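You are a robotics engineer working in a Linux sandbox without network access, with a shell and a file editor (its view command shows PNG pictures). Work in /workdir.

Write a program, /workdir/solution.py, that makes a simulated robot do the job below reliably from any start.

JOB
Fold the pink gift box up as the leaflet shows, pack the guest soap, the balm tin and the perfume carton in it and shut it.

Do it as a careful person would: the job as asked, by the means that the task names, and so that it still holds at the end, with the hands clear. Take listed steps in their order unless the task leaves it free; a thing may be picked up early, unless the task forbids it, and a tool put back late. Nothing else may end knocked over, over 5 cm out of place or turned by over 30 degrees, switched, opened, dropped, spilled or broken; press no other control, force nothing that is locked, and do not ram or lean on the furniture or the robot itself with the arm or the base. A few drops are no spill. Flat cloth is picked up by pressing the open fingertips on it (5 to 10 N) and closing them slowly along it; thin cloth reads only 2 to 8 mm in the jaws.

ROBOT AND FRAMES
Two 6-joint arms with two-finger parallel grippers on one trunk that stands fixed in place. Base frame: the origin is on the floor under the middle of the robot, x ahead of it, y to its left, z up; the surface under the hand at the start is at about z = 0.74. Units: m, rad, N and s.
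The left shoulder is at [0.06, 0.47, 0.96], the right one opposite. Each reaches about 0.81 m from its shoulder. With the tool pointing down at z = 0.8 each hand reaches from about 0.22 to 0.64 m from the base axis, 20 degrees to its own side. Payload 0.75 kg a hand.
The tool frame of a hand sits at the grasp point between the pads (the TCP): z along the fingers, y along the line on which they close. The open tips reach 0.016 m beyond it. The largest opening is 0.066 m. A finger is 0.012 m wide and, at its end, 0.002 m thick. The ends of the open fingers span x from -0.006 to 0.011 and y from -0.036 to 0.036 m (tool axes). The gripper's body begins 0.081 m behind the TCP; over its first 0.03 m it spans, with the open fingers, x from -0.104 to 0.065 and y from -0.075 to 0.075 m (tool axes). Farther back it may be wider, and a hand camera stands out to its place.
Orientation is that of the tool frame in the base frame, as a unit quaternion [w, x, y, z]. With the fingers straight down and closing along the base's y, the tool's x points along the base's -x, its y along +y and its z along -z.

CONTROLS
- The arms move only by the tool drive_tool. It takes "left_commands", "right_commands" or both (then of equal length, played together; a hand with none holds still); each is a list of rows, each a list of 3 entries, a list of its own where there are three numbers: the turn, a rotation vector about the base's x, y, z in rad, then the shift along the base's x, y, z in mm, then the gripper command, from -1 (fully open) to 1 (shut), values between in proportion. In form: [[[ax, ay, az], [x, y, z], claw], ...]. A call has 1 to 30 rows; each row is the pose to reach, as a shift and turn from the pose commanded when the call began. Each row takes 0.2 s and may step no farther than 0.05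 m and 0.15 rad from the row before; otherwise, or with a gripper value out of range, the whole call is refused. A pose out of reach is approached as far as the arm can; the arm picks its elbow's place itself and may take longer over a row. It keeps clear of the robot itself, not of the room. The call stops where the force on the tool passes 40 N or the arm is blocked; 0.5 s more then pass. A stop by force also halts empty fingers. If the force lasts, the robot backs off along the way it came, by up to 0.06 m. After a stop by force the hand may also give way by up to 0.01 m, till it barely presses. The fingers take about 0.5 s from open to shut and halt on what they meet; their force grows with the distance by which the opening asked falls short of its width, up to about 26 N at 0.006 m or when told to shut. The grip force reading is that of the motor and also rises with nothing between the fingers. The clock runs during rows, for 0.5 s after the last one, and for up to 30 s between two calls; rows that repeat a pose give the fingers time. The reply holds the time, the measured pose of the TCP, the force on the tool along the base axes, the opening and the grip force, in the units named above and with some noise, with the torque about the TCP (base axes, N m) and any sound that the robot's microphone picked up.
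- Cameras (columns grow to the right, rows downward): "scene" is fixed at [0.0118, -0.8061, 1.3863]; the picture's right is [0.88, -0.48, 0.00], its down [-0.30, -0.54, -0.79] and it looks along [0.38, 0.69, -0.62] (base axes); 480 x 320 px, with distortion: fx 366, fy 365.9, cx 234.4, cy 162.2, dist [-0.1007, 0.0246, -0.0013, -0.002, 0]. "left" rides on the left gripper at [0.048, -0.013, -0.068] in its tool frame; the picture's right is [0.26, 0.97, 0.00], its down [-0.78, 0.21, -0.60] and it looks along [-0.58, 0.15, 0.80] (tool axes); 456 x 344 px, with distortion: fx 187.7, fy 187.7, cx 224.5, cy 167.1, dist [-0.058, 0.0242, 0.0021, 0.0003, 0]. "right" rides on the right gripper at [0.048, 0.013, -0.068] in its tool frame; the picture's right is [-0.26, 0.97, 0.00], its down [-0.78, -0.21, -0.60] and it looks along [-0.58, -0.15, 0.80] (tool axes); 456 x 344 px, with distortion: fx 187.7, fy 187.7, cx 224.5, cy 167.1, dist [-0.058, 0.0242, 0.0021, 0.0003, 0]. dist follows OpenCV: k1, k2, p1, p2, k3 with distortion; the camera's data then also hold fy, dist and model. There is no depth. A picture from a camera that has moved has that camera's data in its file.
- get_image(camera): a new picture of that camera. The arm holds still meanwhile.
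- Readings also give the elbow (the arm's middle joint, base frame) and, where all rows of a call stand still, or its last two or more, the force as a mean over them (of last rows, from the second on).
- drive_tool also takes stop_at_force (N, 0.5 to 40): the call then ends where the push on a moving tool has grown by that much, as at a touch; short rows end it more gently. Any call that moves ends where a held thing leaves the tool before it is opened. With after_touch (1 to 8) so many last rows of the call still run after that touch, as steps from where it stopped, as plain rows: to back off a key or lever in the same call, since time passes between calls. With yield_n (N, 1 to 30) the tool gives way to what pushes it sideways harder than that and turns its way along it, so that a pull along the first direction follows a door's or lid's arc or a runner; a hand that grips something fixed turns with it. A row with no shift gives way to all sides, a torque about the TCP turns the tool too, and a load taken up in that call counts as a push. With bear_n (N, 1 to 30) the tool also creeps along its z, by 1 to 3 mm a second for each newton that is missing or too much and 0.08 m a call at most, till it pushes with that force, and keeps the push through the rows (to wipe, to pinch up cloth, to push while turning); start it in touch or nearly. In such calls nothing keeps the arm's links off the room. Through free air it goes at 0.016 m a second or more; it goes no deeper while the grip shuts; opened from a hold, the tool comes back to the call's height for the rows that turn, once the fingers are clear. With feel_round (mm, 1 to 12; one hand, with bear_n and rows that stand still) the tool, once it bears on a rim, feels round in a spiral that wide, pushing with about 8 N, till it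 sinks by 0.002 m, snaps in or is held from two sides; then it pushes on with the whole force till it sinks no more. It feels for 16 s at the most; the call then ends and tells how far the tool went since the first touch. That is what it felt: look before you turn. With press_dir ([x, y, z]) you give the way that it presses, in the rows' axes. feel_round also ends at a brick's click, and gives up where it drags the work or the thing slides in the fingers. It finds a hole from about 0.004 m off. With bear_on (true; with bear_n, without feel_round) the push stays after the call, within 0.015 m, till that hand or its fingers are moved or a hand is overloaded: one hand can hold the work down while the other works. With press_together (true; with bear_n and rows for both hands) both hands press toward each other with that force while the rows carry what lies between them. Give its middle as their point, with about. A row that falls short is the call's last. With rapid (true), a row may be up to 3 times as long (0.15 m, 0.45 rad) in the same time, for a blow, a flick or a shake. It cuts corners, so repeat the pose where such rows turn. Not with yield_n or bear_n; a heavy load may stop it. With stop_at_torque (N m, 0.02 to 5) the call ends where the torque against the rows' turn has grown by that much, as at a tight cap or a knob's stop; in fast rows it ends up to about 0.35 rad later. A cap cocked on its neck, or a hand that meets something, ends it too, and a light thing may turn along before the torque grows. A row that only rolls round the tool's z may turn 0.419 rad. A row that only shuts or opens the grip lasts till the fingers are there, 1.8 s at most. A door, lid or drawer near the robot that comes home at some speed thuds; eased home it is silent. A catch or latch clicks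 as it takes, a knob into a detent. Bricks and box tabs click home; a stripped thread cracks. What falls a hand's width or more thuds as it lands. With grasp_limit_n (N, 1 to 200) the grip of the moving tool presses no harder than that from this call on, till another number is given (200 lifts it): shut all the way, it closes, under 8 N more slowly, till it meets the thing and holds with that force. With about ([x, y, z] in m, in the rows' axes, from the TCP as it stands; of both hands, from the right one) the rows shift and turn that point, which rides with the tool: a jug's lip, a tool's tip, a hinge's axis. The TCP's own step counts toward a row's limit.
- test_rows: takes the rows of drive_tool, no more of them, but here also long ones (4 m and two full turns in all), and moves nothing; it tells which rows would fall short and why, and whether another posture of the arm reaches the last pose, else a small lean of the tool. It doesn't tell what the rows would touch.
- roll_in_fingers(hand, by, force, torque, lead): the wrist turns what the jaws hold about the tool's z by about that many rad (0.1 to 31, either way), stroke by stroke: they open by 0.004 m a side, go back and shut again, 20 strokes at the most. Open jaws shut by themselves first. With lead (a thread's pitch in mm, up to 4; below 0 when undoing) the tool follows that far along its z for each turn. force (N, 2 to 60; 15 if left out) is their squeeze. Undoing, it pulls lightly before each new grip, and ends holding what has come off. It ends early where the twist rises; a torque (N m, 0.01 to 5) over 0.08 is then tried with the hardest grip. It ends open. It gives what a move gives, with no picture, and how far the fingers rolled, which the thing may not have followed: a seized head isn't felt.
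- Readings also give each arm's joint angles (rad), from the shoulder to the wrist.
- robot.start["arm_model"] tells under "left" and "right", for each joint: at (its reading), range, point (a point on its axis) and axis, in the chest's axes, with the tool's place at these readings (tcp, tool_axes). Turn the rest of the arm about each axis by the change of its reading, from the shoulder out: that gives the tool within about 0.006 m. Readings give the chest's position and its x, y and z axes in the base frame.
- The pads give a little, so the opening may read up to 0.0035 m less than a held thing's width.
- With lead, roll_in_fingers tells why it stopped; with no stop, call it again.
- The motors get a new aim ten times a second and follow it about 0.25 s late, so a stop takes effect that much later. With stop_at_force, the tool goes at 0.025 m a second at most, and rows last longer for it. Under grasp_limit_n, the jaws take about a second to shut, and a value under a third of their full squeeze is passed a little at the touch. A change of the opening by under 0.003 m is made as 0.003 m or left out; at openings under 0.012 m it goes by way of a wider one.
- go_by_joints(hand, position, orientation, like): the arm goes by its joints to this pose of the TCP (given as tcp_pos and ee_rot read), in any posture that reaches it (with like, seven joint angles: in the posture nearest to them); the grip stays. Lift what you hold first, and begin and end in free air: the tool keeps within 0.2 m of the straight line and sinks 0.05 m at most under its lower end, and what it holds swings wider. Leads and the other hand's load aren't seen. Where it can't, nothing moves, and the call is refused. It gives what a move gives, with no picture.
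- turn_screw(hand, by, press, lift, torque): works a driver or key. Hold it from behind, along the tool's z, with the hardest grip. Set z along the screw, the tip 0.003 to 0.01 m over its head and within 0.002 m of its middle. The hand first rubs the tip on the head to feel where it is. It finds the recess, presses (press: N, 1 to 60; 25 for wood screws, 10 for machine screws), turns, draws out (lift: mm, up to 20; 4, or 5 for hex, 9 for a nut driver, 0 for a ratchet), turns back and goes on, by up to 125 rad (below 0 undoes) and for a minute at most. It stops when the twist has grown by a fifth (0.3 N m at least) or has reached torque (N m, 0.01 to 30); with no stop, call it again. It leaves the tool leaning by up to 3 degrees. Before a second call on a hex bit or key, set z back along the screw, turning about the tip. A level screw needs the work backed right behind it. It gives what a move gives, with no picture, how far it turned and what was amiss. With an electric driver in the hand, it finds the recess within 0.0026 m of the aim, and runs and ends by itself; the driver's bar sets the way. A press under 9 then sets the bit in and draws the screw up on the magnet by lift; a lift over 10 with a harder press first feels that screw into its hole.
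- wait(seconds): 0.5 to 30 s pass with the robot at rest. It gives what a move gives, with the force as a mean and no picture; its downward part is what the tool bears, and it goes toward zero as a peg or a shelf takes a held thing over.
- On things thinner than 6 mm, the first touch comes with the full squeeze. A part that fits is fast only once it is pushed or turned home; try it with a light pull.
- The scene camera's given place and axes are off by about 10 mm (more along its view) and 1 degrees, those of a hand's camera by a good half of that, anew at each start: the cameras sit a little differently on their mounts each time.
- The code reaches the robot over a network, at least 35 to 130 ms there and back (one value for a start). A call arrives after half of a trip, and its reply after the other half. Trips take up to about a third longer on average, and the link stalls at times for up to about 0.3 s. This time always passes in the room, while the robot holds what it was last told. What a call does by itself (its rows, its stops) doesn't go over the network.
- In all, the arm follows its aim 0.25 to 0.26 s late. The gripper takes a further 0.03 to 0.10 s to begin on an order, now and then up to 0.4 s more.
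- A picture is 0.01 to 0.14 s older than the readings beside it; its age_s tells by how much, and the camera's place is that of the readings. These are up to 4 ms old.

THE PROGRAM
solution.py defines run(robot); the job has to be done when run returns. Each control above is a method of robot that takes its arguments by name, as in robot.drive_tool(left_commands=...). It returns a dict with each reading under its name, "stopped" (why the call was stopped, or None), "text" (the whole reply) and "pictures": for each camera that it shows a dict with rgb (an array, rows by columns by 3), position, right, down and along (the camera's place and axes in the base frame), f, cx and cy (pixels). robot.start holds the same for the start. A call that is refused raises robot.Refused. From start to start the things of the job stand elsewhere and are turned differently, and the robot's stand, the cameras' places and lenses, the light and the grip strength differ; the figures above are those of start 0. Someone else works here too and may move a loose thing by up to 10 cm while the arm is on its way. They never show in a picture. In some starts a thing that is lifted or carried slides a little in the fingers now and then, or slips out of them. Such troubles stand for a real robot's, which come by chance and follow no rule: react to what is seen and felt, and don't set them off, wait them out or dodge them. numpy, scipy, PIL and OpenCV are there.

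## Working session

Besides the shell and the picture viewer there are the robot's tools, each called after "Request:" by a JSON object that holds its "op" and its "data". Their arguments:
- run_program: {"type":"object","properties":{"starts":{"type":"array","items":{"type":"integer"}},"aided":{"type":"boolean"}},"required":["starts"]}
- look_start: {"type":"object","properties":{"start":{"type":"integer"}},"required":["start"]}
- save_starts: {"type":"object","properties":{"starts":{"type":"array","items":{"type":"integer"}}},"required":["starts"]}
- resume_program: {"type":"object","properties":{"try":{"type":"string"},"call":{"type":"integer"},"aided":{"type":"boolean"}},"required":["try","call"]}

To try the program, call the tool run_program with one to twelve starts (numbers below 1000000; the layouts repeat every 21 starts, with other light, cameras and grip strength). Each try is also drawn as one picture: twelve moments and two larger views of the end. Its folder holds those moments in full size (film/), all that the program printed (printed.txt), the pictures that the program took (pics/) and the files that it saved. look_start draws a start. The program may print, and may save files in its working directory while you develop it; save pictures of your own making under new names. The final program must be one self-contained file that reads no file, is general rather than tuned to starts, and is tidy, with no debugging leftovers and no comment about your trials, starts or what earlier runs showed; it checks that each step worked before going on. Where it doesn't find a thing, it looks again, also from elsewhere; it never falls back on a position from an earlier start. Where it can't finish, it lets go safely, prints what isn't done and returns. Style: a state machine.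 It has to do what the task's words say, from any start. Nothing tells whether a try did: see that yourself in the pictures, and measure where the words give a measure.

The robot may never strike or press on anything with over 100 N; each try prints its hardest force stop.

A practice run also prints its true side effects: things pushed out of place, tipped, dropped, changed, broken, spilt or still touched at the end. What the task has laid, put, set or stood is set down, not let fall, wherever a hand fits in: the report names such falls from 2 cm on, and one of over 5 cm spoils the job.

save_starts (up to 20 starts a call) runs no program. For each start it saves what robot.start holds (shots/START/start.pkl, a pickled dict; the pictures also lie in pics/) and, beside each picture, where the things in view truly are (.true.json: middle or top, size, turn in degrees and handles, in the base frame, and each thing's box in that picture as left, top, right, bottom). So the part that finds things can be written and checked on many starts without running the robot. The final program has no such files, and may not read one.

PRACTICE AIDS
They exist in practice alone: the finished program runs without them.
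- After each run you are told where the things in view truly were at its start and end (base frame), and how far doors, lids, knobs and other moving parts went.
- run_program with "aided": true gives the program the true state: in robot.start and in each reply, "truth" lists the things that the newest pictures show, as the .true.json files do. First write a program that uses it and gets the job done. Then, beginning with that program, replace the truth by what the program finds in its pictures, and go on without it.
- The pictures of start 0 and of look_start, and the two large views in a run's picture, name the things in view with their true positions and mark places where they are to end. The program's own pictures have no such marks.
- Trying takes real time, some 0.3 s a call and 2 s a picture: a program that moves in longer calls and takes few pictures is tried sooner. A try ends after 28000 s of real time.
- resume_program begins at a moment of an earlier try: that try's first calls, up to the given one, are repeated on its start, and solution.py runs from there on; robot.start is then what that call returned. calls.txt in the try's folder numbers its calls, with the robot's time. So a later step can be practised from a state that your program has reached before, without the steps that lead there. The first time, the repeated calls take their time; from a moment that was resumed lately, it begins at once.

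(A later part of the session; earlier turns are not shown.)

Request:
{"op": "run_program", "data": {"starts": [126,127,131,132,136,138,140,142,146], "aided": true}}

```text
start 126: the program ran to its end; ended at 984 s after 472 calls; force stops 0; side effects: none; picture: runs/074_start126/film.png
truly, at the start (base frame, m): pink gift box middle [0.307, -0.2, 0.741], turned -121.0 degrees; guest soap middle [0.366, 0.072, 0.749], turned 176.0 degrees; pink gift box inside top [0.308, -0.201, 0.743], turned -121.0 degrees; balm tin middle [0.474, -0.029, 0.749], turned 88.0 degrees; perfume carton middle [0.24, -0.457, 0.75], turned -96.0 degrees; pink gift box right lid wing middle [0.387, -0.361, 0.741], turned to 0.0 degrees (shut 90.0, open 0.0); pink gift box right back ear middle [0.317, -0.331, 0.741], turned to 0.0 degrees (shut 90.0, open 0.0); pink gift box left front ear middle [0.294, -0.068, 0.741], turned to -0.0 degrees (shut 90.0, open 0.0); pink gift box right side middle [0.252, -0.292, 0.741], turned to 0.0 degrees (shut 90.0, open 0.0); pink gift box lid middle [0.435, -0.276, 0.741], turned to -0.0 degrees (shut 90.0, open 0.0); pink gift box left side middle [0.362, -0.108, 0.741], turned to 0.0 degrees (shut 90.0, open 0.0); pink gift box back wall middle [0.373, -0.239, 0.741], turned to -0.0 degrees (shut 90.0, open 0.0); pink gift box lid flap middle [0.493, -0.311, 0.741], turned to 0.0 degrees (shut 90.0, open 0.0); pink gift box left back ear middle [0.427, -0.147, 0.741], turned to 0.0 degrees (shut 90.0, open 0.0); pink gift box right front ear middle [0.184, -0.251, 0.741], turned to -0.0 degrees (shut 90.0, open 0.0); pink gift box front wall middle [0.24, -0.16, 0.741], turned to -0.0 degrees (shut 90.0, open 0.0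)
truly, at the end (base frame, m): pink gift box middle [0.391, -0.024, 0.741], turned -1.0 degrees; guest soap middle [0.537, 0.305, 0.749], turned -89.0 degrees; pink gift box inside top [0.391, -0.022, 0.743], turned -1.0 degrees; balm tin middle [0.622, 0.246, 0.749], turned 135.0 degrees; perfume carton middle [0.311, -0.436, 0.75], turned -179.0 degrees; pink gift box lid flap middle [0.393, 0.182, 0.8], turned to 0.0 degrees (shut 90.0, open 0.0); pink gift box left lid wing middle [0.311, 0.117, 0.79], turned to 90.8 degrees (shut 90.0, open 0.0); pink gift box lid middle [0.393, 0.119, 0.775], turned to -0.0 degrees (shut 90.0, open 0.0); pink gift box wall top middle [0.391, -0.077, 0.783], turned to 85.6 degrees (shut 90.0, open 0.0); pink gift box right lid wing middle [0.475, 0.115, 0.79], turned to 90.6 degrees (shut 90.0, open 0.0); pink gift box front wall middle [0.391, -0.08, 0.762], turned to 89.3 degrees (shut 90.0, open 0.0); pink gift box inner wall middle [0.391, -0.073, 0.763], turned to 93.4 degrees (shut 90.0, open 0.0); pink gift box left back ear middle [0.328, 0.03, 0.762], turned to 91.0 degrees (shut 90.0, open 0.0); pink gift box left side middle [0.304, -0.023, 0.762], turned to 88.7 degrees (shut 90.0, open 0.0); pink gift box back wall middle [0.392, 0.052, 0.749], turned to 21.3 degrees (shut 90.0, open 0.0); gift box leaflet middle [0.664, -0.313, 0.873], turned -98.0 degrees
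truly, parts that move: pink gift box right lid wing turns from 90 (shut) to 0 (open) degrees: 0 at the start, 0 to 172 on the way, 90.6 at the end; pink gift box right back ear turns from 90 (shut) to 0 (open) degrees: 0 at the start, -5.5 to 172 on the way, 90.6 at the end; pink gift box left front ear turns from 90 (shut) to 0 (open) degrees: -0 at the start, -6.5 to 142.4 on the way, 89.5 at the end; pink gift box right side turns from 90 (shut) to 0 (open) degrees: 0 at the start, 0 to 138.2 on the way, 90 at the end; pink gift box lid turns from 90 (shut) to 0 (open) degrees: -0 at the start, -2 to 12.4 on the way, -0 at the end; pink gift box left side turns from 90 (shut) to 0 (open) degrees: 0 at the start, 0 to 138.6 on the way, 88.7 at the end; pink gift box back wall turns from 90 (shut) to 0 (open) degrees: -0 at the start, -0.9 to 90.7 on the way, 21.3 at the end; pink gift box lid flap turns from 90 (shut) to 0 (open) degrees: 0 at the start, 0 to 1.4 on the way, 0 at the end
Gave up: 6 tries failed at folding the flap. Not done: folding the box, packing the guest soap, packing the perfume carton, packing the balm tin, shutting the lid.
calls 473 pics 136 cpu 14 clock 984.3

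start 127: the program ran to its end; ended at 1042 s after 505 calls; force stops 0; side effects: none; picture: runs/074_start127/film.png
truly, at the start (base frame, m): pink gift box middle [0.377, -0.181, 0.741], turned -81.0 degrees; guest soap middle [0.271, -0.019, 0.749], turned -133.0 degrees; pink gift box inside top [0.378, -0.181, 0.743], turned -81.0 degrees; balm tin middle [0.381, 0.03, 0.749], turned 21.0 degrees; perfume carton middle [0.543, -0.395, 0.75], turned 135.0 degrees; pink gift box left front ear middle [0.282, -0.088, 0.741], turned to -0.0 degrees (shut 90.0, open 0.0); pink gift box left side middle [0.36, -0.076, 0.741], turned to 0.0 degrees (shut 90.0, open 0.0); pink gift box left back ear middle [0.435, -0.064, 0.741], turned to 0.0 degrees (shut 90.0, open 0.0); pink gift box front wall middle [0.301, -0.194, 0.741], turned to -0.0 degrees (shut 90.0, open 0.0); pink gift box wall top middle [0.277, -0.198, 0.741], turned to -0.0 degrees (shut 90.0, open 0.0); pink gift box inner wall middle [0.254, -0.201, 0.741], turned to 0.0 degrees (shut 90.0, open 0.0); pink gift box left lid wing middle [0.511, -0.061, 0.741], turned to 0.0 degrees (shut 90.0, open 0.0); pink gift box back wall middle [0.453, -0.169, 0.741], turned to -0.0 degrees (shut 90.0, open 0.0); pink gift box right side middle [0.394, -0.287, 0.741], turned to 0.0 degrees (shut 90.0, open 0.0); pink gift box right front ear middle [0.316, -0.3, 0.741], turned to -0.0 degrees (shut 90.0, open 0.0); pink gift box right back ear middle [0.47, -0.275, 0.741], turned to 0.0 degrees (shut 90.0, open 0.0)
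truly, at the end (base frame, m): pink gift box inside top [0.378, -0.021, 0.743], turned -3.0 degrees; pink gift box wall top middle [0.375, -0.077, 0.782], turned to 95.0 degrees (shut 90.0, open 0.0); pink gift box front wall middle [0.375, -0.08, 0.762], turned to 89.3 degrees (shut 90.0, open 0.0); pink gift box inner wall middle [0.375, -0.073, 0.762], turned to 83.9 degrees (shut 90.0, open 0.0); pink gift box lid flap middle [0.375, -0.068, 0.76], turned to 83.1 degrees (shut 90.0, open 0.0); pink gift box left side middle [0.291, -0.019, 0.762], turned to 89.8 degrees (shut 90.0, open 0.0); pink gift box back wall middle [0.38, 0.034, 0.762], turned to 87.2 degrees (shut 90.0, open 0.0); pink gift box lid middle [0.378, -0.016, 0.779], turned to 96.2 degrees (shut 90.0, open 0.0); pink gift box left lid wing middle [0.296, -0.014, 0.765], turned to 90.3 degrees (shut 90.0, open 0.0)
truly, parts that move: pink gift box left front ear turns from 90 (shut) to 0 (open) degrees: -0 at the start, -5.8 to 145.4 on the way, 89.5 at the end; pink gift box left side turns from 90 (shut) to 0 (open) degrees: 0 at the start, 0 to 138.4 on the way, 89.8 at the end; pink gift box left back ear turns from 90 (shut) to 0 (open) degrees: 0 at the start, -5.8 to 172 on the way, 89.3 at the end; pink gift box front wall turns from 90 (shut) to 0 (open) degrees: -0 at the start, -0.2 to 90.4 on the way, 89.3 at the end; pink gift box wall top turns from 90 (shut) to 0 (open) degrees: -0 at the start, -0 to 132.8 on the way, 95 at the end; pink gift box inner wall turns from 90 (shut) to 0 (open) degrees: 0 at the start, 0 to 105.9 on the way, 83.9 at the end; pink gift box left lid wing turns from 90 (shut) to 0 (open) degrees: 0 at the start, 0 to 172 on the way, 90.3 at the end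; pink gift box back wall turns from 90 (shut) to 0 (open) degrees: -0 at the start, -0.7 to 90.8 on the way, 87.2 at the end
The box is folded, packed and shut.
calls 506 pics 153 cpu 15 clock 1041.9

start 131: the program ran to its end; ended at 1155 s after 564 calls; force stops 0; side effects: none; picture: runs/074_start131/film.png
truly, at the start (base frame, m): pink gift box middle [0.309, -0.066, 0.741], turned -108.0 degrees; guest soap middle [0.419, 0.156, 0.749], turned -12.0 degrees; pink gift box inside top [0.311, -0.067, 0.743], turned -108.0 degrees; balm tin middle [0.328, 0.148, 0.749], turned 69.0 degrees; perfume carton middle [0.537, -0.248, 0.75], turned -30.0 degrees; pink gift box left side middle [0.342, 0.036, 0.741], turned to 0.0 degrees (shut 90.0, open 0.0); pink gift box left front ear middle [0.267, 0.06, 0.741], turned to -0.0 degrees (shut 90.0, open 0.0); pink gift box left back ear middle [0.415, 0.012, 0.741], turned to 0.0 degrees (shut 90.0, open 0.0); pink gift box front wall middle [0.236, -0.043, 0.741], turned to -0.0 degrees (shut 90.0, open 0.0); pink gift box wall top middle [0.213, -0.035, 0.741], turned to -0.0 degrees (shut 90.0, open 0.0); pink gift box right side middle [0.277, -0.168, 0.741], turned to 0.0 degrees (shut 90.0, open 0.0); pink gift box right back ear middle [0.35, -0.191, 0.741], turned to 0.0 degrees (shut 90.0, open 0.0); pink gift box left lid wing middle [0.483, -0.02, 0.741], turned to 0.0 degrees (shut 90.0, open 0.0); pink gift box back wall middle [0.383, -0.09, 0.741], turned to -0.0 degrees (shut 90.0, open 0.0); pink gift box inner wall middle [0.19, -0.028, 0.741], turned to -0.0 degrees (shut 90.0, open 0.0); pink gift box right lid wing middle [0.424, -0.205, 0.741], turned to 0.0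 degrees (shut 90.0, open 0.0)
truly, at the end (base frame, m): pink gift box inside top [0.374, -0.041, 0.743], turned 0.0 degrees; pink gift box wall top middle [0.374, -0.096, 0.782], turned to 93.9 degrees (shut 90.0, open 0.0); pink gift box front wall middle [0.374, -0.1, 0.762], turned to 89.3 degrees (shut 90.0, open 0.0); pink gift box inner wall middle [0.374, -0.092, 0.762], turned to 85.1 degrees (shut 90.0, open 0.0); pink gift box left side middle [0.287, -0.043, 0.762], turned to 90.0 degrees (shut 90.0, open 0.0); pink gift box left lid wing middle [0.292, -0.038, 0.765], turned to 90.6 degrees (shut 90.0, open 0.0); pink gift box lid middle [0.374, -0.036, 0.78], turned to 95.5 degrees (shut 90.0, open 0.0)
truly, parts that move: pink gift box left side turns from 90 (shut) to 0 (open) degrees: 0 at the start, 0 to 137.9 on the way, 90 at the end; pink gift box left front ear turns from 90 (shut) to 0 (open) degrees: -0 at the start, -5.2 to 145.5 on the way, 89.5 at the end; pink gift box left back ear turns from 90 (shut) to 0 (open) degrees: 0 at the start, -5.2 to 172 on the way, 92.6 at the end; pink gift box front wall turns from 90 (shut) to 0 (open) degrees: -0 at the start, -0.1 to 90.5 on the way, 89.3 at the end; pink gift box wall top turns from 90 (shut) to 0 (open) degrees: -0 at the start, -0 to 136.6 on the way, 93.9 at the end; pink gift box right side turns from 90 (shut) to 0 (open) degrees: 0 at the start, 0 to 137.9 on the way, 89.8 at the end; pink gift box right back ear turns from 90 (shut) to 0 (open) degrees: 0 at the start, -5.1 to 172 on the way, 91.3 at the end; pink gift box left lid wing turns from 90 (shut) to 0 (open) degrees: 0 at the start, 0 to 172 on the way, 90.6 at the end
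The box is folded, packed and shut.
calls 565 pics 166 cpu 17 clock 1154.8

start 132: the program ran to its end; ended at 1120 s after 528 calls; force stops 0; side effects: none; picture: runs/074_start132/film.png
truly, at the start (base frame, m): pink gift box middle [0.341, -0.109, 0.741], turned -76.0 degrees; guest soap middle [0.434, 0.21, 0.749], turned -133.0 degrees; pink gift box inside top [0.342, -0.109, 0.743], turned -76.0 degrees; balm tin middle [0.296, 0.112, 0.749], turned -87.0 degrees; perfume carton middle [0.32, -0.297, 0.75], turned -170.0 degrees; pink gift box right side middle [0.366, -0.213, 0.741], turned to 0.0 degrees (shut 90.0, open 0.0); pink gift box left back ear middle [0.39, 0.013, 0.741], turned to 0.0 degrees (shut 90.0, open 0.0); pink gift box left side middle [0.315, -0.005, 0.741], turned to 0.0 degrees (shut 90.0, open 0.0); pink gift box right front ear middle [0.29, -0.232, 0.741], turned to -0.0 degrees (shut 90.0, open 0.0); pink gift box right back ear middle [0.441, -0.195, 0.741], turned to 0.0 degrees (shut 90.0, open 0.0); pink gift box left lid wing middle [0.465, 0.021, 0.741], turned to 0.0 degrees (shut 90.0, open 0.0); pink gift box left front ear middle [0.239, -0.024, 0.741], turned to -0.0 degrees (shut 90.0, open 0.0); pink gift box front wall middle [0.266, -0.128, 0.741], turned to -0.0 degrees (shut 90.0, open 0.0); pink gift box wall top middle [0.243, -0.133, 0.741], turned to -0.0 degrees (shut 90.0, open 0.0); pink gift box back wall middle [0.416, -0.091, 0.741], turned to -0.0 degrees (shut 90.0, open 0.0); pink gift box inner wall middle [0.22, -0.139, 0.741], turned to 0.0 degrees (shut 90.0, open 0.0)
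truly, at the end (base frame, m): pink gift box inside top [0.391, -0.067, 0.743], turned 0.0 degrees; pink gift box wall top middle [0.391, -0.122, 0.782], turned to 95.1 degrees (shut 90.0, open 0.0); pink gift box front wall middle [0.391, -0.125, 0.762], turned to 89.3 degrees (shut 90.0, open 0.0); pink gift box inner wall middle [0.391, -0.118, 0.762], turned to 83.9 degrees (shut 90.0, open 0.0); pink gift box left side middle [0.304, -0.068, 0.762], turned to 89.9 degrees (shut 90.0, open 0.0); pink gift box left lid wing middle [0.309, -0.063, 0.765], turned to 91.5 degrees (shut 90.0, open 0.0); pink gift box lid middle [0.391, -0.061, 0.78], turned to 95.4 degrees (shut 90.0, open 0.0); pink gift box right side middle [0.477, -0.068, 0.762], turned to 90.2 degrees (shut 90.0, open 0.0)
truly, parts that move: pink gift box right side turns from 90 (shut) to 0 (open) degrees: 0 at the start, 0 to 138.7 on the way, 90.2 at the end; pink gift box left back ear turns from 90 (shut) to 0 (open) degrees: 0 at the start, -6.2 to 172 on the way, 90.3 at the end; pink gift box left side turns from 90 (shut) to 0 (open) degrees: 0 at the start, 0 to 138.6 on the way, 89.9 at the end; pink gift box right front ear turns from 90 (shut) to 0 (open) degrees: -0 at the start, -6.5 to 146.4 on the way, 89.5 at the end; pink gift box right back ear turns from 90 (shut) to 0 (open) degrees: 0 at the start, -6.4 to 172 on the way, 89.4 at the end; pink gift box left lid wing turns from 90 (shut) to 0 (open) degrees: 0 at the start, 0 to 172 on the way, 91.5 at the end; pink gift box left front ear turns from 90 (shut) to 0 (open) degrees: -0 at the start, -6.2 to 144.6 on the way, 89.5 at the end; pink gift box front wall turns from 90 (shut) to 0 (open) degrees: -0 at the start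, -0.1 to 90.6 on the way, 89.3 at the end
The box is folded, packed and shut.
calls 529 pics 158 cpu 16 clock 1119.5

start 136: the program ran to its end; ended at 1153 s after 568 calls; force stops 0; side effects: none; picture: runs/074_start136/film.png
truly, at the start (base frame, m): pink gift box middle [0.381, 0.038, 0.741], turned -75.0 degrees; guest soap middle [0.328, 0.26, 0.749], turned -46.0 degrees; pink gift box inside top [0.382, 0.038, 0.743], turned -75.0 degrees; balm tin middle [0.474, 0.261, 0.749], turned -102.0 degrees; perfume carton middle [0.353, -0.164, 0.75], turned -97.0 degrees; pink gift box right front ear middle [0.332, -0.086, 0.741], turned to -0.0 degrees (shut 90.0, open 0.0); pink gift box inner wall middle [0.26, 0.006, 0.741], turned to 0.0 degrees (shut 90.0, open 0.0); pink gift box wall top middle [0.283, 0.012, 0.741], turned to -0.0 degrees (shut 90.0, open 0.0); pink gift box left side middle [0.353, 0.141, 0.741], turned to 0.0 degrees (shut 90.0, open 0.0); pink gift box left back ear middle [0.428, 0.16, 0.741], turned to 0.0 degrees (shut 90.0, open 0.0); pink gift box front wall middle [0.306, 0.018, 0.741], turned to -0.0 degrees (shut 90.0, open 0.0); pink gift box right side middle [0.408, -0.066, 0.741], turned to 0.0 degrees (shut 90.0, open 0.0); pink gift box left front ear middle [0.277, 0.121, 0.741], turned to -0.0 degrees (shut 90.0, open 0.0); pink gift box left lid wing middle [0.503, 0.17, 0.741], turned to 0.0 degrees (shut 90.0, open 0.0); pink gift box right back ear middle [0.482, -0.046, 0.741], turned to 0.0 degrees (shut 90.0, open 0.0); pink gift box back wall middle [0.455, 0.057, 0.741], turned to -0.0 degrees (shut 90.0, open 0.0)
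truly, at the end (base frame, m): pink gift box middle [0.383, -0.049, 0.742], turned 0.0 degrees; pink gift box inside top [0.383, -0.048, 0.743], turned 0.0 degrees; pink gift box wall top middle [0.383, -0.103, 0.782], turned to 95.0 degrees (shut 90.0, open 0.0); pink gift box front wall middle [0.383, -0.106, 0.762], turned to 89.3 degrees (shut 90.0, open 0.0); pink gift box inner wall middle [0.383, -0.099, 0.762], turned to 84.0 degrees (shut 90.0, open 0.0); pink gift box lid flap middle [0.383, -0.094, 0.761], turned to 83.4 degrees (shut 90.0, open 0.0); pink gift box left side middle [0.296, -0.05, 0.762], turned to 89.8 degrees (shut 90.0, open 0.0); pink gift box left lid wing middle [0.301, -0.044, 0.765], turned to 91.0 degrees (shut 90.0, open 0.0); pink gift box lid middle [0.383, -0.042, 0.78], turned to 96.0 degrees (shut 90.0, open 0.0)
truly, parts that move: pink gift box right front ear turns from 90 (shut) to 0 (open) degrees: -0 at the start, -3.4 to 136.6 on the way, 89.5 at the end; pink gift box inner wall turns from 90 (shut) to 0 (open) degrees: 0 at the start, -1.6 to 108.6 on the way, 84 at the end; pink gift box wall top turns from 90 (shut) to 0 (open) degrees: -0 at the start, -0 to 138.2 on the way, 95 at the end; pink gift box left side turns from 90 (shut) to 0 (open) degrees: 0 at the start, 0 to 138.7 on the way, 89.8 at the end; pink gift box left back ear turns from 90 (shut) to 0 (open) degrees: 0 at the start, -6.6 to 172 on the way, 89.7 at the end; pink gift box front wall turns from 90 (shut) to 0 (open) degrees: -0 at the start, -0.1 to 90.6 on the way, 89.3 at the end; pink gift box right side turns from 90 (shut) to 0 (open) degrees: 0 at the start, 0 to 136.8 on the way, 89.8 at the end; pink gift box left front ear turns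 from 90 (shut) to 0 (open) degrees: -0 at the start, -6.6 to 144.6 on the way, 89.5 at the end
The box is folded, packed and shut.
calls 569 pics 165 cpu 17 clock 1153.2

start 138: the program ran to its end; ended at 958 s after 464 calls; force stops 0; side effects: none; picture: runs/074_start138/film.png
truly, at the start (base frame, m): pink gift box middle [0.299, -0.116, 0.741], turned -103.0 degrees; guest soap middle [0.307, 0.126, 0.749], turned -177.0 degrees; pink gift box inside top [0.3, -0.116, 0.743], turned -103.0 degrees; balm tin middle [0.4, 0.122, 0.749], turned -118.0 degrees; perfume carton middle [0.282, -0.335, 0.75], turned 27.0 degrees; pink gift box right back ear middle [0.348, -0.237, 0.741], turned to 0.0 degrees (shut 90.0, open 0.0); pink gift box right lid wing middle [0.424, -0.245, 0.741], turned to 0.0 degrees (shut 90.0, open 0.0); pink gift box right side middle [0.274, -0.22, 0.741], turned to 0.0 degrees (shut 90.0, open 0.0); pink gift box left side middle [0.323, -0.011, 0.741], turned to 0.0 degrees (shut 90.0, open 0.0); pink gift box back wall middle [0.374, -0.133, 0.741], turned to -0.0 degrees (shut 90.0, open 0.0); pink gift box lid middle [0.444, -0.15, 0.741], turned to -0.0 degrees (shut 90.0, open 0.0); pink gift box left back ear middle [0.398, -0.029, 0.741], turned to 0.0 degrees (shut 90.0, open 0.0); pink gift box left front ear middle [0.246, 0.007, 0.741], turned to -0.0 degrees (shut 90.0, open 0.0); gift box leaflet middle [0.613, -0.26, 0.873], turned -113.0 degrees; pink gift box right front ear middle [0.197, -0.202, 0.741], turned to -0.0 degrees (shut 90.0, open 0.0); pink gift box lid flap middle [0.51, -0.166, 0.741], turned to 0.0 degrees (shut 90.0, open 0.0)
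truly, at the end (base frame, m): pink gift box middle [0.318, 0.075, 0.741], turned -96.0 degrees; guest soap middle [0.505, 0.404, 0.749], turned -135.0 degrees; pink gift box inside top [0.32, 0.075, 0.743], turned -96.0 degrees; balm tin middle [0.567, 0.307, 0.749], turned -76.0 degrees; perfume carton middle [0.282, -0.335, 0.75], turned 27.0 degrees; pink gift box left side middle [0.327, 0.161, 0.762], turned to 90.4 degrees (shut 90.0, open 0.0); pink gift box left back ear middle [0.377, 0.132, 0.762], turned to 91.1 degrees (shut 90.0, open 0.0); pink gift box wall top middle [0.265, 0.08, 0.783], turned to 85.7 degrees (shut 90.0, open 0.0); pink gift box left lid wing middle [0.472, 0.157, 0.777], turned to 0.2 degrees (shut 90.0, open 0.0); pink gift box inner wall middle [0.269, 0.08, 0.763], turned to 93.3 degrees (shut 90.0, open 0.0); pink gift box front wall middle [0.262, 0.081, 0.762], turned to 89.3 degrees (shut 90.0, open 0.0); gift box leaflet middle [0.613, -0.26, 0.873], turned -113.0 degrees; pink gift box back wall middle [0.394, 0.067, 0.749], turned to 21.9 degrees (shut 90.0, open 0.0); pink gift box lid middle [0.46, 0.061, 0.776], turned to -0.0 degrees (shut 90.0, open 0.0); pink gift box right side middle [0.31, -0.011, 0.762], turned to 89.5 degrees (shut 90.0, open 0.0); pink gift box right lid wing middle [0.449, -0.02, 0.791], turned to 90.6 degrees (shut 90.0, open 0.0)
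truly, parts that move: pink gift box right back ear turns from 90 (shut) to 0 (open) degrees: 0 at the start, -5.7 to 172 on the way, 95.7 at the end; pink gift box right lid wing turns from 90 (shut) to 0 (open) degrees: 0 at the start, 0 to 172 on the way, 90.6 at the end; pink gift box right side turns from 90 (shut) to 0 (open) degrees: 0 at the start, 0 to 138.3 on the way, 89.5 at the end; pink gift box left side turns from 90 (shut) to 0 (open) degrees: 0 at the start, 0 to 137.3 on the way, 90.4 at the end; pink gift box back wall turns from 90 (shut) to 0 (open) degrees: -0 at the start, -0.6 to 90.8 on the way, 21.9 at the end; pink gift box lid turns from 90 (shut) to 0 (open) degrees: -0 at the start, -2 to 11.4 on the way, -0 at the end; pink gift box left back ear turns from 90 (shut) to 0 (open) degrees: 0 at the start, -4.2 to 172 on the way, 91.1 at the end; pink gift box left front ear turns from 90 (shut) to 0 (open) degrees: -0 at the start, -4.2 to 142.3 on the way, 89.5 at the end
Gave up: 6 tries failed at folding the left wing. Not done: folding the box, packing the guest soap, packing the perfume carton, packing the balm tin, shutting the lid.
calls 465 pics 137 cpu 14 clock 957.6

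start 140: the program ran to its end; ended at 1044 s after 513 calls; force stops 0; side effects: none; picture: runs/074_start140/film.png
truly, at the start (base frame, m): pink gift box middle [0.42, -0.063, 0.741], turned 161.0 degrees; guest soap middle [0.231, 0.039, 0.749], turned -166.0 degrees; pink gift box inside top [0.419, -0.065, 0.743], turned 161.0 degrees; balm tin middle [0.286, 0.112, 0.749], turned -3.0 degrees; perfume carton middle [0.533, -0.25, 0.75], turned -52.0 degrees; pink gift box lid middle [0.371, -0.204, 0.741], turned to 0.0 degrees (shut 90.0, open 0.0); pink gift box lid flap middle [0.349, -0.268, 0.741], turned to 0.0 degrees (shut 90.0, open 0.0); pink gift box right lid wing middle [0.279, -0.175, 0.741], turned to 0.0 degrees (shut 90.0, open 0.0); pink gift box back wall middle [0.394, -0.136, 0.741], turned to -0.0 degrees (shut 90.0, open 0.0); pink gift box left lid wing middle [0.462, -0.238, 0.741], turned to 0.0 degrees (shut 90.0, open 0.0); pink gift box right back ear middle [0.294, -0.101, 0.741], turned to 0.0 degrees (shut 90.0, open 0.0); pink gift box left back ear middle [0.496, -0.17, 0.741], turned to 0.0 degrees (shut 90.0, open 0.0); pink gift box right front ear middle [0.344, 0.046, 0.741], turned to -0.0 degrees (shut 90.0, open 0.0); pink gift box right side middle [0.318, -0.028, 0.741], turned to 0.0 degrees (shut 90.0, open 0.0); pink gift box left side middle [0.521, -0.098, 0.741], turned to 0.0 degrees (shut 90.0, open 0.0); pink gift box inner wall middle [0.46, 0.055, 0.741], turned to 0.0 degrees (shut 90.0, open 0.0)
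truly, at the end (base frame, m): pink gift box middle [0.387, -0.058, 0.742], turned 8.0 degrees; pink gift box inside top [0.387, -0.056, 0.743], turned 8.0 degrees; pink gift box left front ear middle [0.334, -0.119, 0.762], turned to 89.5 degrees (shut 90.0, open 0.0); pink gift box wall top middle [0.394, -0.111, 0.782], turned to 95.0 degrees (shut 90.0, open 0.0); pink gift box front wall middle [0.394, -0.114, 0.762], turned to 89.3 degrees (shut 90.0, open 0.0); pink gift box inner wall middle [0.394, -0.107, 0.762], turned to 84.0 degrees (shut 90.0, open 0.0); pink gift box lid flap middle [0.393, -0.102, 0.761], turned to 83.4 degrees (shut 90.0, open 0.0); pink gift box left side middle [0.301, -0.069, 0.762], turned to 89.8 degrees (shut 90.0, open 0.0); pink gift box left lid wing middle [0.305, -0.063, 0.765], turned to 90.9 degrees (shut 90.0, open 0.0); pink gift box lid middle [0.386, -0.051, 0.78], turned to 95.9 degrees (shut 90.0, open 0.0)
truly, parts that move: pink gift box lid turns from 90 (shut) to 0 (open) degrees: 0 at the start, -2 to 96.3 on the way, 95.9 at the end; pink gift box lid flap turns from 90 (shut) to 0 (open) degrees: 0 at the start, 0 to 122.5 on the way, 83.4 at the end; pink gift box right lid wing turns from 90 (shut) to 0 (open) degrees: 0 at the start, 0 to 172 on the way, 90.2 at the end; pink gift box back wall turns from 90 (shut) to 0 (open) degrees: -0 at the start, -0.8 to 90.7 on the way, 87.1 at the end; pink gift box left lid wing turns from 90 (shut) to 0 (open) degrees: 0 at the start, 0 to 172 on the way, 90.9 at the end; pink gift box right back ear turns from 90 (shut) to 0 (open) degrees: 0 at the start, -4.7 to 172 on the way, 89.3 at the end; pink gift box left back ear turns from 90 (shut) to 0 (open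) degrees: 0 at the start, -4.2 to 172 on the way, 89.3 at the end; pink gift box right front ear turns from 90 (shut) to 0 (open) degrees: -0 at the start, -4.7 to 142.3 on the way, 89.5 at the end
The box is folded, packed and shut.
calls 514 pics 152 cpu 16 clock 1044.3

start 142: the program ran to its end; ended at 1086 s after 531 calls; force stops 0; side effects: none; picture: runs/074_start142/film.png
truly, at the start (base frame, m): pink gift box middle [0.46, 0.015, 0.741], turned 86.0 degrees; guest soap middle [0.478, 0.206, 0.749], turned 34.0 degrees; pink gift box inside top [0.458, 0.015, 0.743], turned 86.0 degrees; balm tin middle [0.574, 0.204, 0.749], turned 158.0 degrees; perfume carton middle [0.318, -0.183, 0.75], turned 90.0 degrees; pink gift box left back ear middle [0.376, -0.087, 0.741], turned to 0.0 degrees (shut 90.0, open 0.0); pink gift box left side middle [0.453, -0.092, 0.741], turned to 0.0 degrees (shut 90.0, open 0.0); pink gift box left lid wing middle [0.302, -0.072, 0.741], turned to 0.0 degrees (shut 90.0, open 0.0); pink gift box right lid wing middle [0.315, 0.122, 0.741], turned to 0.0 degrees (shut 90.0, open 0.0); pink gift box right back ear middle [0.391, 0.126, 0.741], turned to 0.0 degrees (shut 90.0, open 0.0); pink gift box left front ear middle [0.531, -0.098, 0.741], turned to -0.0 degrees (shut 90.0, open 0.0); pink gift box back wall middle [0.383, 0.02, 0.741], turned to -0.0 degrees (shut 90.0, open 0.0); pink gift box right side middle [0.467, 0.122, 0.741], turned to 0.0 degrees (shut 90.0, open 0.0); pink gift box lid middle [0.311, 0.025, 0.741], turned to -0.0 degrees (shut 90.0, open 0.0); pink gift box front wall middle [0.537, 0.009, 0.741], turned to -0.0 degrees (shut 90.0, open 0.0); pink gift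 box lid flap middle [0.244, 0.029, 0.741], turned to -0.0 degrees (shut 90.0, open 0.0)
truly, at the end (base frame, m): pink gift box inside top [0.396, -0.032, 0.743], turned -1.0 degrees; pink gift box wall top middle [0.394, -0.088, 0.782], turned to 95.0 degrees (shut 90.0, open 0.0); pink gift box front wall middle [0.394, -0.091, 0.762], turned to 89.3 degrees (shut 90.0, open 0.0); pink gift box inner wall middle [0.395, -0.084, 0.762], turned to 84.0 degrees (shut 90.0, open 0.0); pink gift box left side middle [0.309, -0.032, 0.762], turned to 89.9 degrees (shut 90.0, open 0.0); pink gift box left lid wing middle [0.314, -0.027, 0.764], turned to 91.5 degrees (shut 90.0, open 0.0); pink gift box lid middle [0.396, -0.027, 0.779], turned to 96.1 degrees (shut 90.0, open 0.0)
truly, parts that move: pink gift box left back ear turns from 90 (shut) to 0 (open) degrees: 0 at the start, -5 to 172 on the way, 91 at the end; pink gift box left side turns from 90 (shut) to 0 (open) degrees: 0 at the start, 0 to 138 on the way, 89.9 at the end; pink gift box left lid wing turns from 90 (shut) to 0 (open) degrees: 0 at the start, 0 to 172 on the way, 91.5 at the end; pink gift box right lid wing turns from 90 (shut) to 0 (open) degrees: 0 at the start, 0 to 172 on the way, 91.1 at the end; pink gift box right back ear turns from 90 (shut) to 0 (open) degrees: 0 at the start, -4.9 to 172 on the way, 92 at the end; pink gift box left front ear turns from 90 (shut) to 0 (open) degrees: -0 at the start, -5 to 148.5 on the way, 89.5 at the end; pink gift box back wall turns from 90 (shut) to 0 (open) degrees: -0 at the start, -0.9 to 91 on the way, 87.5 at the end; pink gift box right side turns from 90 (shut) to 0 (open) degrees: 0 at the start, 0 to 137.8 on the way, 90.7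 at the end
The box is folded, packed and shut.
calls 532 pics 158 cpu 15 clock 1086.1

start 146: the program ran to its end; ended at 1099 s after 520 calls; force stops 0; side effects: none; picture: runs/074_start146/film.png
truly, at the start (base frame, m): pink gift box middle [0.437, 0.001, 0.741], turned 76.0 degrees; guest soap middle [0.348, 0.232, 0.749], turned -121.0 degrees; pink gift box inside top [0.435, 0.001, 0.743], turned 76.0 degrees; balm tin middle [0.57, 0.226, 0.749], turned -61.0 degrees; perfume carton middle [0.319, -0.139, 0.75], turned 73.0 degrees; pink gift box right lid wing middle [0.314, 0.132, 0.741], turned to 0.0 degrees (shut 90.0, open 0.0); pink gift box right back ear middle [0.389, 0.123, 0.741], turned to 0.0 degrees (shut 90.0, open 0.0); pink gift box right side middle [0.463, 0.104, 0.741], turned to 0.0 degrees (shut 90.0, open 0.0); pink gift box left lid wing middle [0.266, -0.056, 0.741], turned to 0.0 degrees (shut 90.0, open 0.0); pink gift box left back ear middle [0.336, -0.084, 0.741], turned to 0.0 degrees (shut 90.0, open 0.0); pink gift box lid middle [0.292, 0.038, 0.741], turned to -0.0 degrees (shut 90.0, open 0.0); pink gift box back wall middle [0.362, 0.02, 0.741], turned to -0.0 degrees (shut 90.0, open 0.0); pink gift box lid flap middle [0.227, 0.054, 0.741], turned to -0.0 degrees (shut 90.0, open 0.0); pink gift box left side middle [0.41, -0.103, 0.741], turned to 0.0 degrees (shut 90.0, open 0.0); pink gift box right front ear middle [0.54, 0.085, 0.741], turned to -0.0 degrees (shut 90.0, open 0.0); pink gift box left front ear middle [0.487, -0.123, 0.741], turned to -0.0 degrees (shut 90.0, open 0.0)
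truly, at the end (base frame, m): pink gift box inside top [0.395, -0.038, 0.743], turned -1.0 degrees; pink gift box wall top middle [0.394, -0.093, 0.782], turned to 95.0 degrees (shut 90.0, open 0.0); pink gift box front wall middle [0.394, -0.096, 0.762], turned to 89.3 degrees (shut 90.0, open 0.0); pink gift box inner wall middle [0.394, -0.089, 0.762], turned to 84.0 degrees (shut 90.0, open 0.0); pink gift box left side middle [0.308, -0.038, 0.762], turned to 89.9 degrees (shut 90.0, open 0.0); pink gift box left lid wing middle [0.313, -0.032, 0.765], turned to 91.2 degrees (shut 90.0, open 0.0); pink gift box lid middle [0.395, -0.033, 0.78], turned to 95.7 degrees (shut 90.0, open 0.0)
truly, parts that move: pink gift box right lid wing turns from 90 (shut) to 0 (open) degrees: 0 at the start, 0 to 172 on the way, 91.4 at the end; pink gift box right back ear turns from 90 (shut) to 0 (open) degrees: 0 at the start, -6.5 to 172 on the way, 92.3 at the end; pink gift box right side turns from 90 (shut) to 0 (open) degrees: 0 at the start, 0 to 138.8 on the way, 90 at the end; pink gift box left lid wing turns from 90 (shut) to 0 (open) degrees: 0 at the start, 0 to 172 on the way, 91.2 at the end; pink gift box left back ear turns from 90 (shut) to 0 (open) degrees: 0 at the start, -5.3 to 172 on the way, 92 at the end; pink gift box lid turns from 90 (shut) to 0 (open) degrees: -0 at the start, -2 to 95.7 on the way, 95.7 at the end; pink gift box back wall turns from 90 (shut) to 0 (open) degrees: -0 at the start, -0.7 to 90.9 on the way, 87.5 at the end; pink gift box lid flap turns from 90 (shut) to 0 (open) degrees: -0 at the start, -0 to 116.2 on the way, 83.7 at the end
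The box is folded, packed and shut.
calls 521 pics 156 cpu 16 clock 1098.9
```

```bash
cd /workdir && ls && wc -l src/*.py && cat dev/x1.py && cat tr.sh d.sh mk.sh
```

```text
L.py
__pycache__
at.py
ba.py
cal13.pkl
cal4.pkl
cal7.pkl
cams.py
cast.py
cls.py
d.sh
dev
dry.py
e1.py
ed.py
ez.py
fing.py
fl.py
fmax.py
gd.py
ge.py
gf.pkl
gifts.pkl
hid.py
lag.py
lay.py
lib.py
lv.py
mk.sh
mont.py
outline.py
pics
pl.py
replay.py
rooms.pkl
rooms.py
runs
shots
sl.py
sm.py
sol_063.py
sol_065.py
solution.py
src
src_058
src_064
src_065
start0
t.py
t2.py
tr.sh
v.png
view
views.pkl
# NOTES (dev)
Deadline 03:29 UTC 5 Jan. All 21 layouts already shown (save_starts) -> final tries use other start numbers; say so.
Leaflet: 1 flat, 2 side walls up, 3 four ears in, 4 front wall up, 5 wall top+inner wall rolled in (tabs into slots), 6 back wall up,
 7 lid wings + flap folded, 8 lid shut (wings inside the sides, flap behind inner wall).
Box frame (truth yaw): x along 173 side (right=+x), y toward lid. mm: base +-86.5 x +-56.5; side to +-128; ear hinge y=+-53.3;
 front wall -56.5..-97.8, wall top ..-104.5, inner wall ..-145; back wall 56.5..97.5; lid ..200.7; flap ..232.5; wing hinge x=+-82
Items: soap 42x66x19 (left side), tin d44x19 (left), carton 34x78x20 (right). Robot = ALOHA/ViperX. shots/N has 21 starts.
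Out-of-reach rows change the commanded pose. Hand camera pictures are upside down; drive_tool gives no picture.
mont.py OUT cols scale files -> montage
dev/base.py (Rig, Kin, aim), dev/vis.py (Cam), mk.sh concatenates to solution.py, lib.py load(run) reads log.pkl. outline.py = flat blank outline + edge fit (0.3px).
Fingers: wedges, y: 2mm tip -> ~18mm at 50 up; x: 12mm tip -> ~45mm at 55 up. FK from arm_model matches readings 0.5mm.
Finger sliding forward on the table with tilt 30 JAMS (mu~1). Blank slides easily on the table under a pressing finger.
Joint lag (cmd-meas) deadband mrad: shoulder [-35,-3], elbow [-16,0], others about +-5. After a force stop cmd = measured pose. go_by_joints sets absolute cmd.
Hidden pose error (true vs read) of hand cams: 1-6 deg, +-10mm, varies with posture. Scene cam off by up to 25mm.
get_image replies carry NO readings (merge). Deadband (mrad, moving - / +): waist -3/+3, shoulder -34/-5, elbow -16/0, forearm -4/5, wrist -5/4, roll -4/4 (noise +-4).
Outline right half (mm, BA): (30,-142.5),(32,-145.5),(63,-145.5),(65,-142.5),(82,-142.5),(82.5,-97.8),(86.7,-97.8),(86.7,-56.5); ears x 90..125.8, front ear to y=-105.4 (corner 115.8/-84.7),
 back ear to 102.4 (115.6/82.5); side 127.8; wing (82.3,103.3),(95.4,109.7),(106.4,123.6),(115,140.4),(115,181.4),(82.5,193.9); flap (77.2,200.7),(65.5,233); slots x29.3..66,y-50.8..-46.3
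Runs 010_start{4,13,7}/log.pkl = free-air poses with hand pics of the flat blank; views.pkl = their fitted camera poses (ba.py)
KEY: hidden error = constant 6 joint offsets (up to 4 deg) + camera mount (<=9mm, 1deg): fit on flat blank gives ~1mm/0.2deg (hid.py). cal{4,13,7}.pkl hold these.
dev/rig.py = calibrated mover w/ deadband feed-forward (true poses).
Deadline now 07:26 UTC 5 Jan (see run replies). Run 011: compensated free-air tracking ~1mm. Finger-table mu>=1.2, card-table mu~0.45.
Arm stiffness: radial 3-4 N/mm, vertical ~1, tangential (waist) 0.2 -> use force feed-forward dq=K^-1 J^T F. Side wall lifted by edge friction to 8deg then slipped (push too weak/sideways).
   115 src/00_head.py
   238 src/10_arm.py
   134 src/20_model.py
   411 src/30_vision.py
    59 src/40_plan.py
   201 src/45_poses.py
   186 src/47_stages.py
   836 src/50_job.py
  2180 total
#!/bin/bash
for d in /workdir/runs/$(printf %03d $1)_start*; do echo "== $(basename $d) $(tail -1 $d/detail.txt)"; grep -v '^\.' $d/detail.txt | awk '/^\[/{l=$1} /Trouble|EXC|Gave/{print l, $0}' | cut -c1-130; done
#!/bin/bash
# d.sh RUN START [from to]: overview, or details between two calls
f=$(ls /workdir/runs/$(printf %03d $1)_start$2/detail.txt)
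if [ -z "$3" ]; then grep -v '^\.' $f; else awk -v a=$3 -v b=$4 '{ if (match($0,/^[.[][0-9]+/)) n=substr($0,2,RLENGTH-1)+0; if (n>=a && n<=b) print }' $f; fi
#!/bin/bash
# usage: mk.sh files... -> solution.py
python3 - "$@" <<'P'
import sys
open('/workdir/solution.py','w').write('\n\n\n'.join(t for t in (open(f).read().strip('\n') for f in sys.argv[1:]) if t)+'\n')
P
python3 -m py_compile /workdir/solution.py
```

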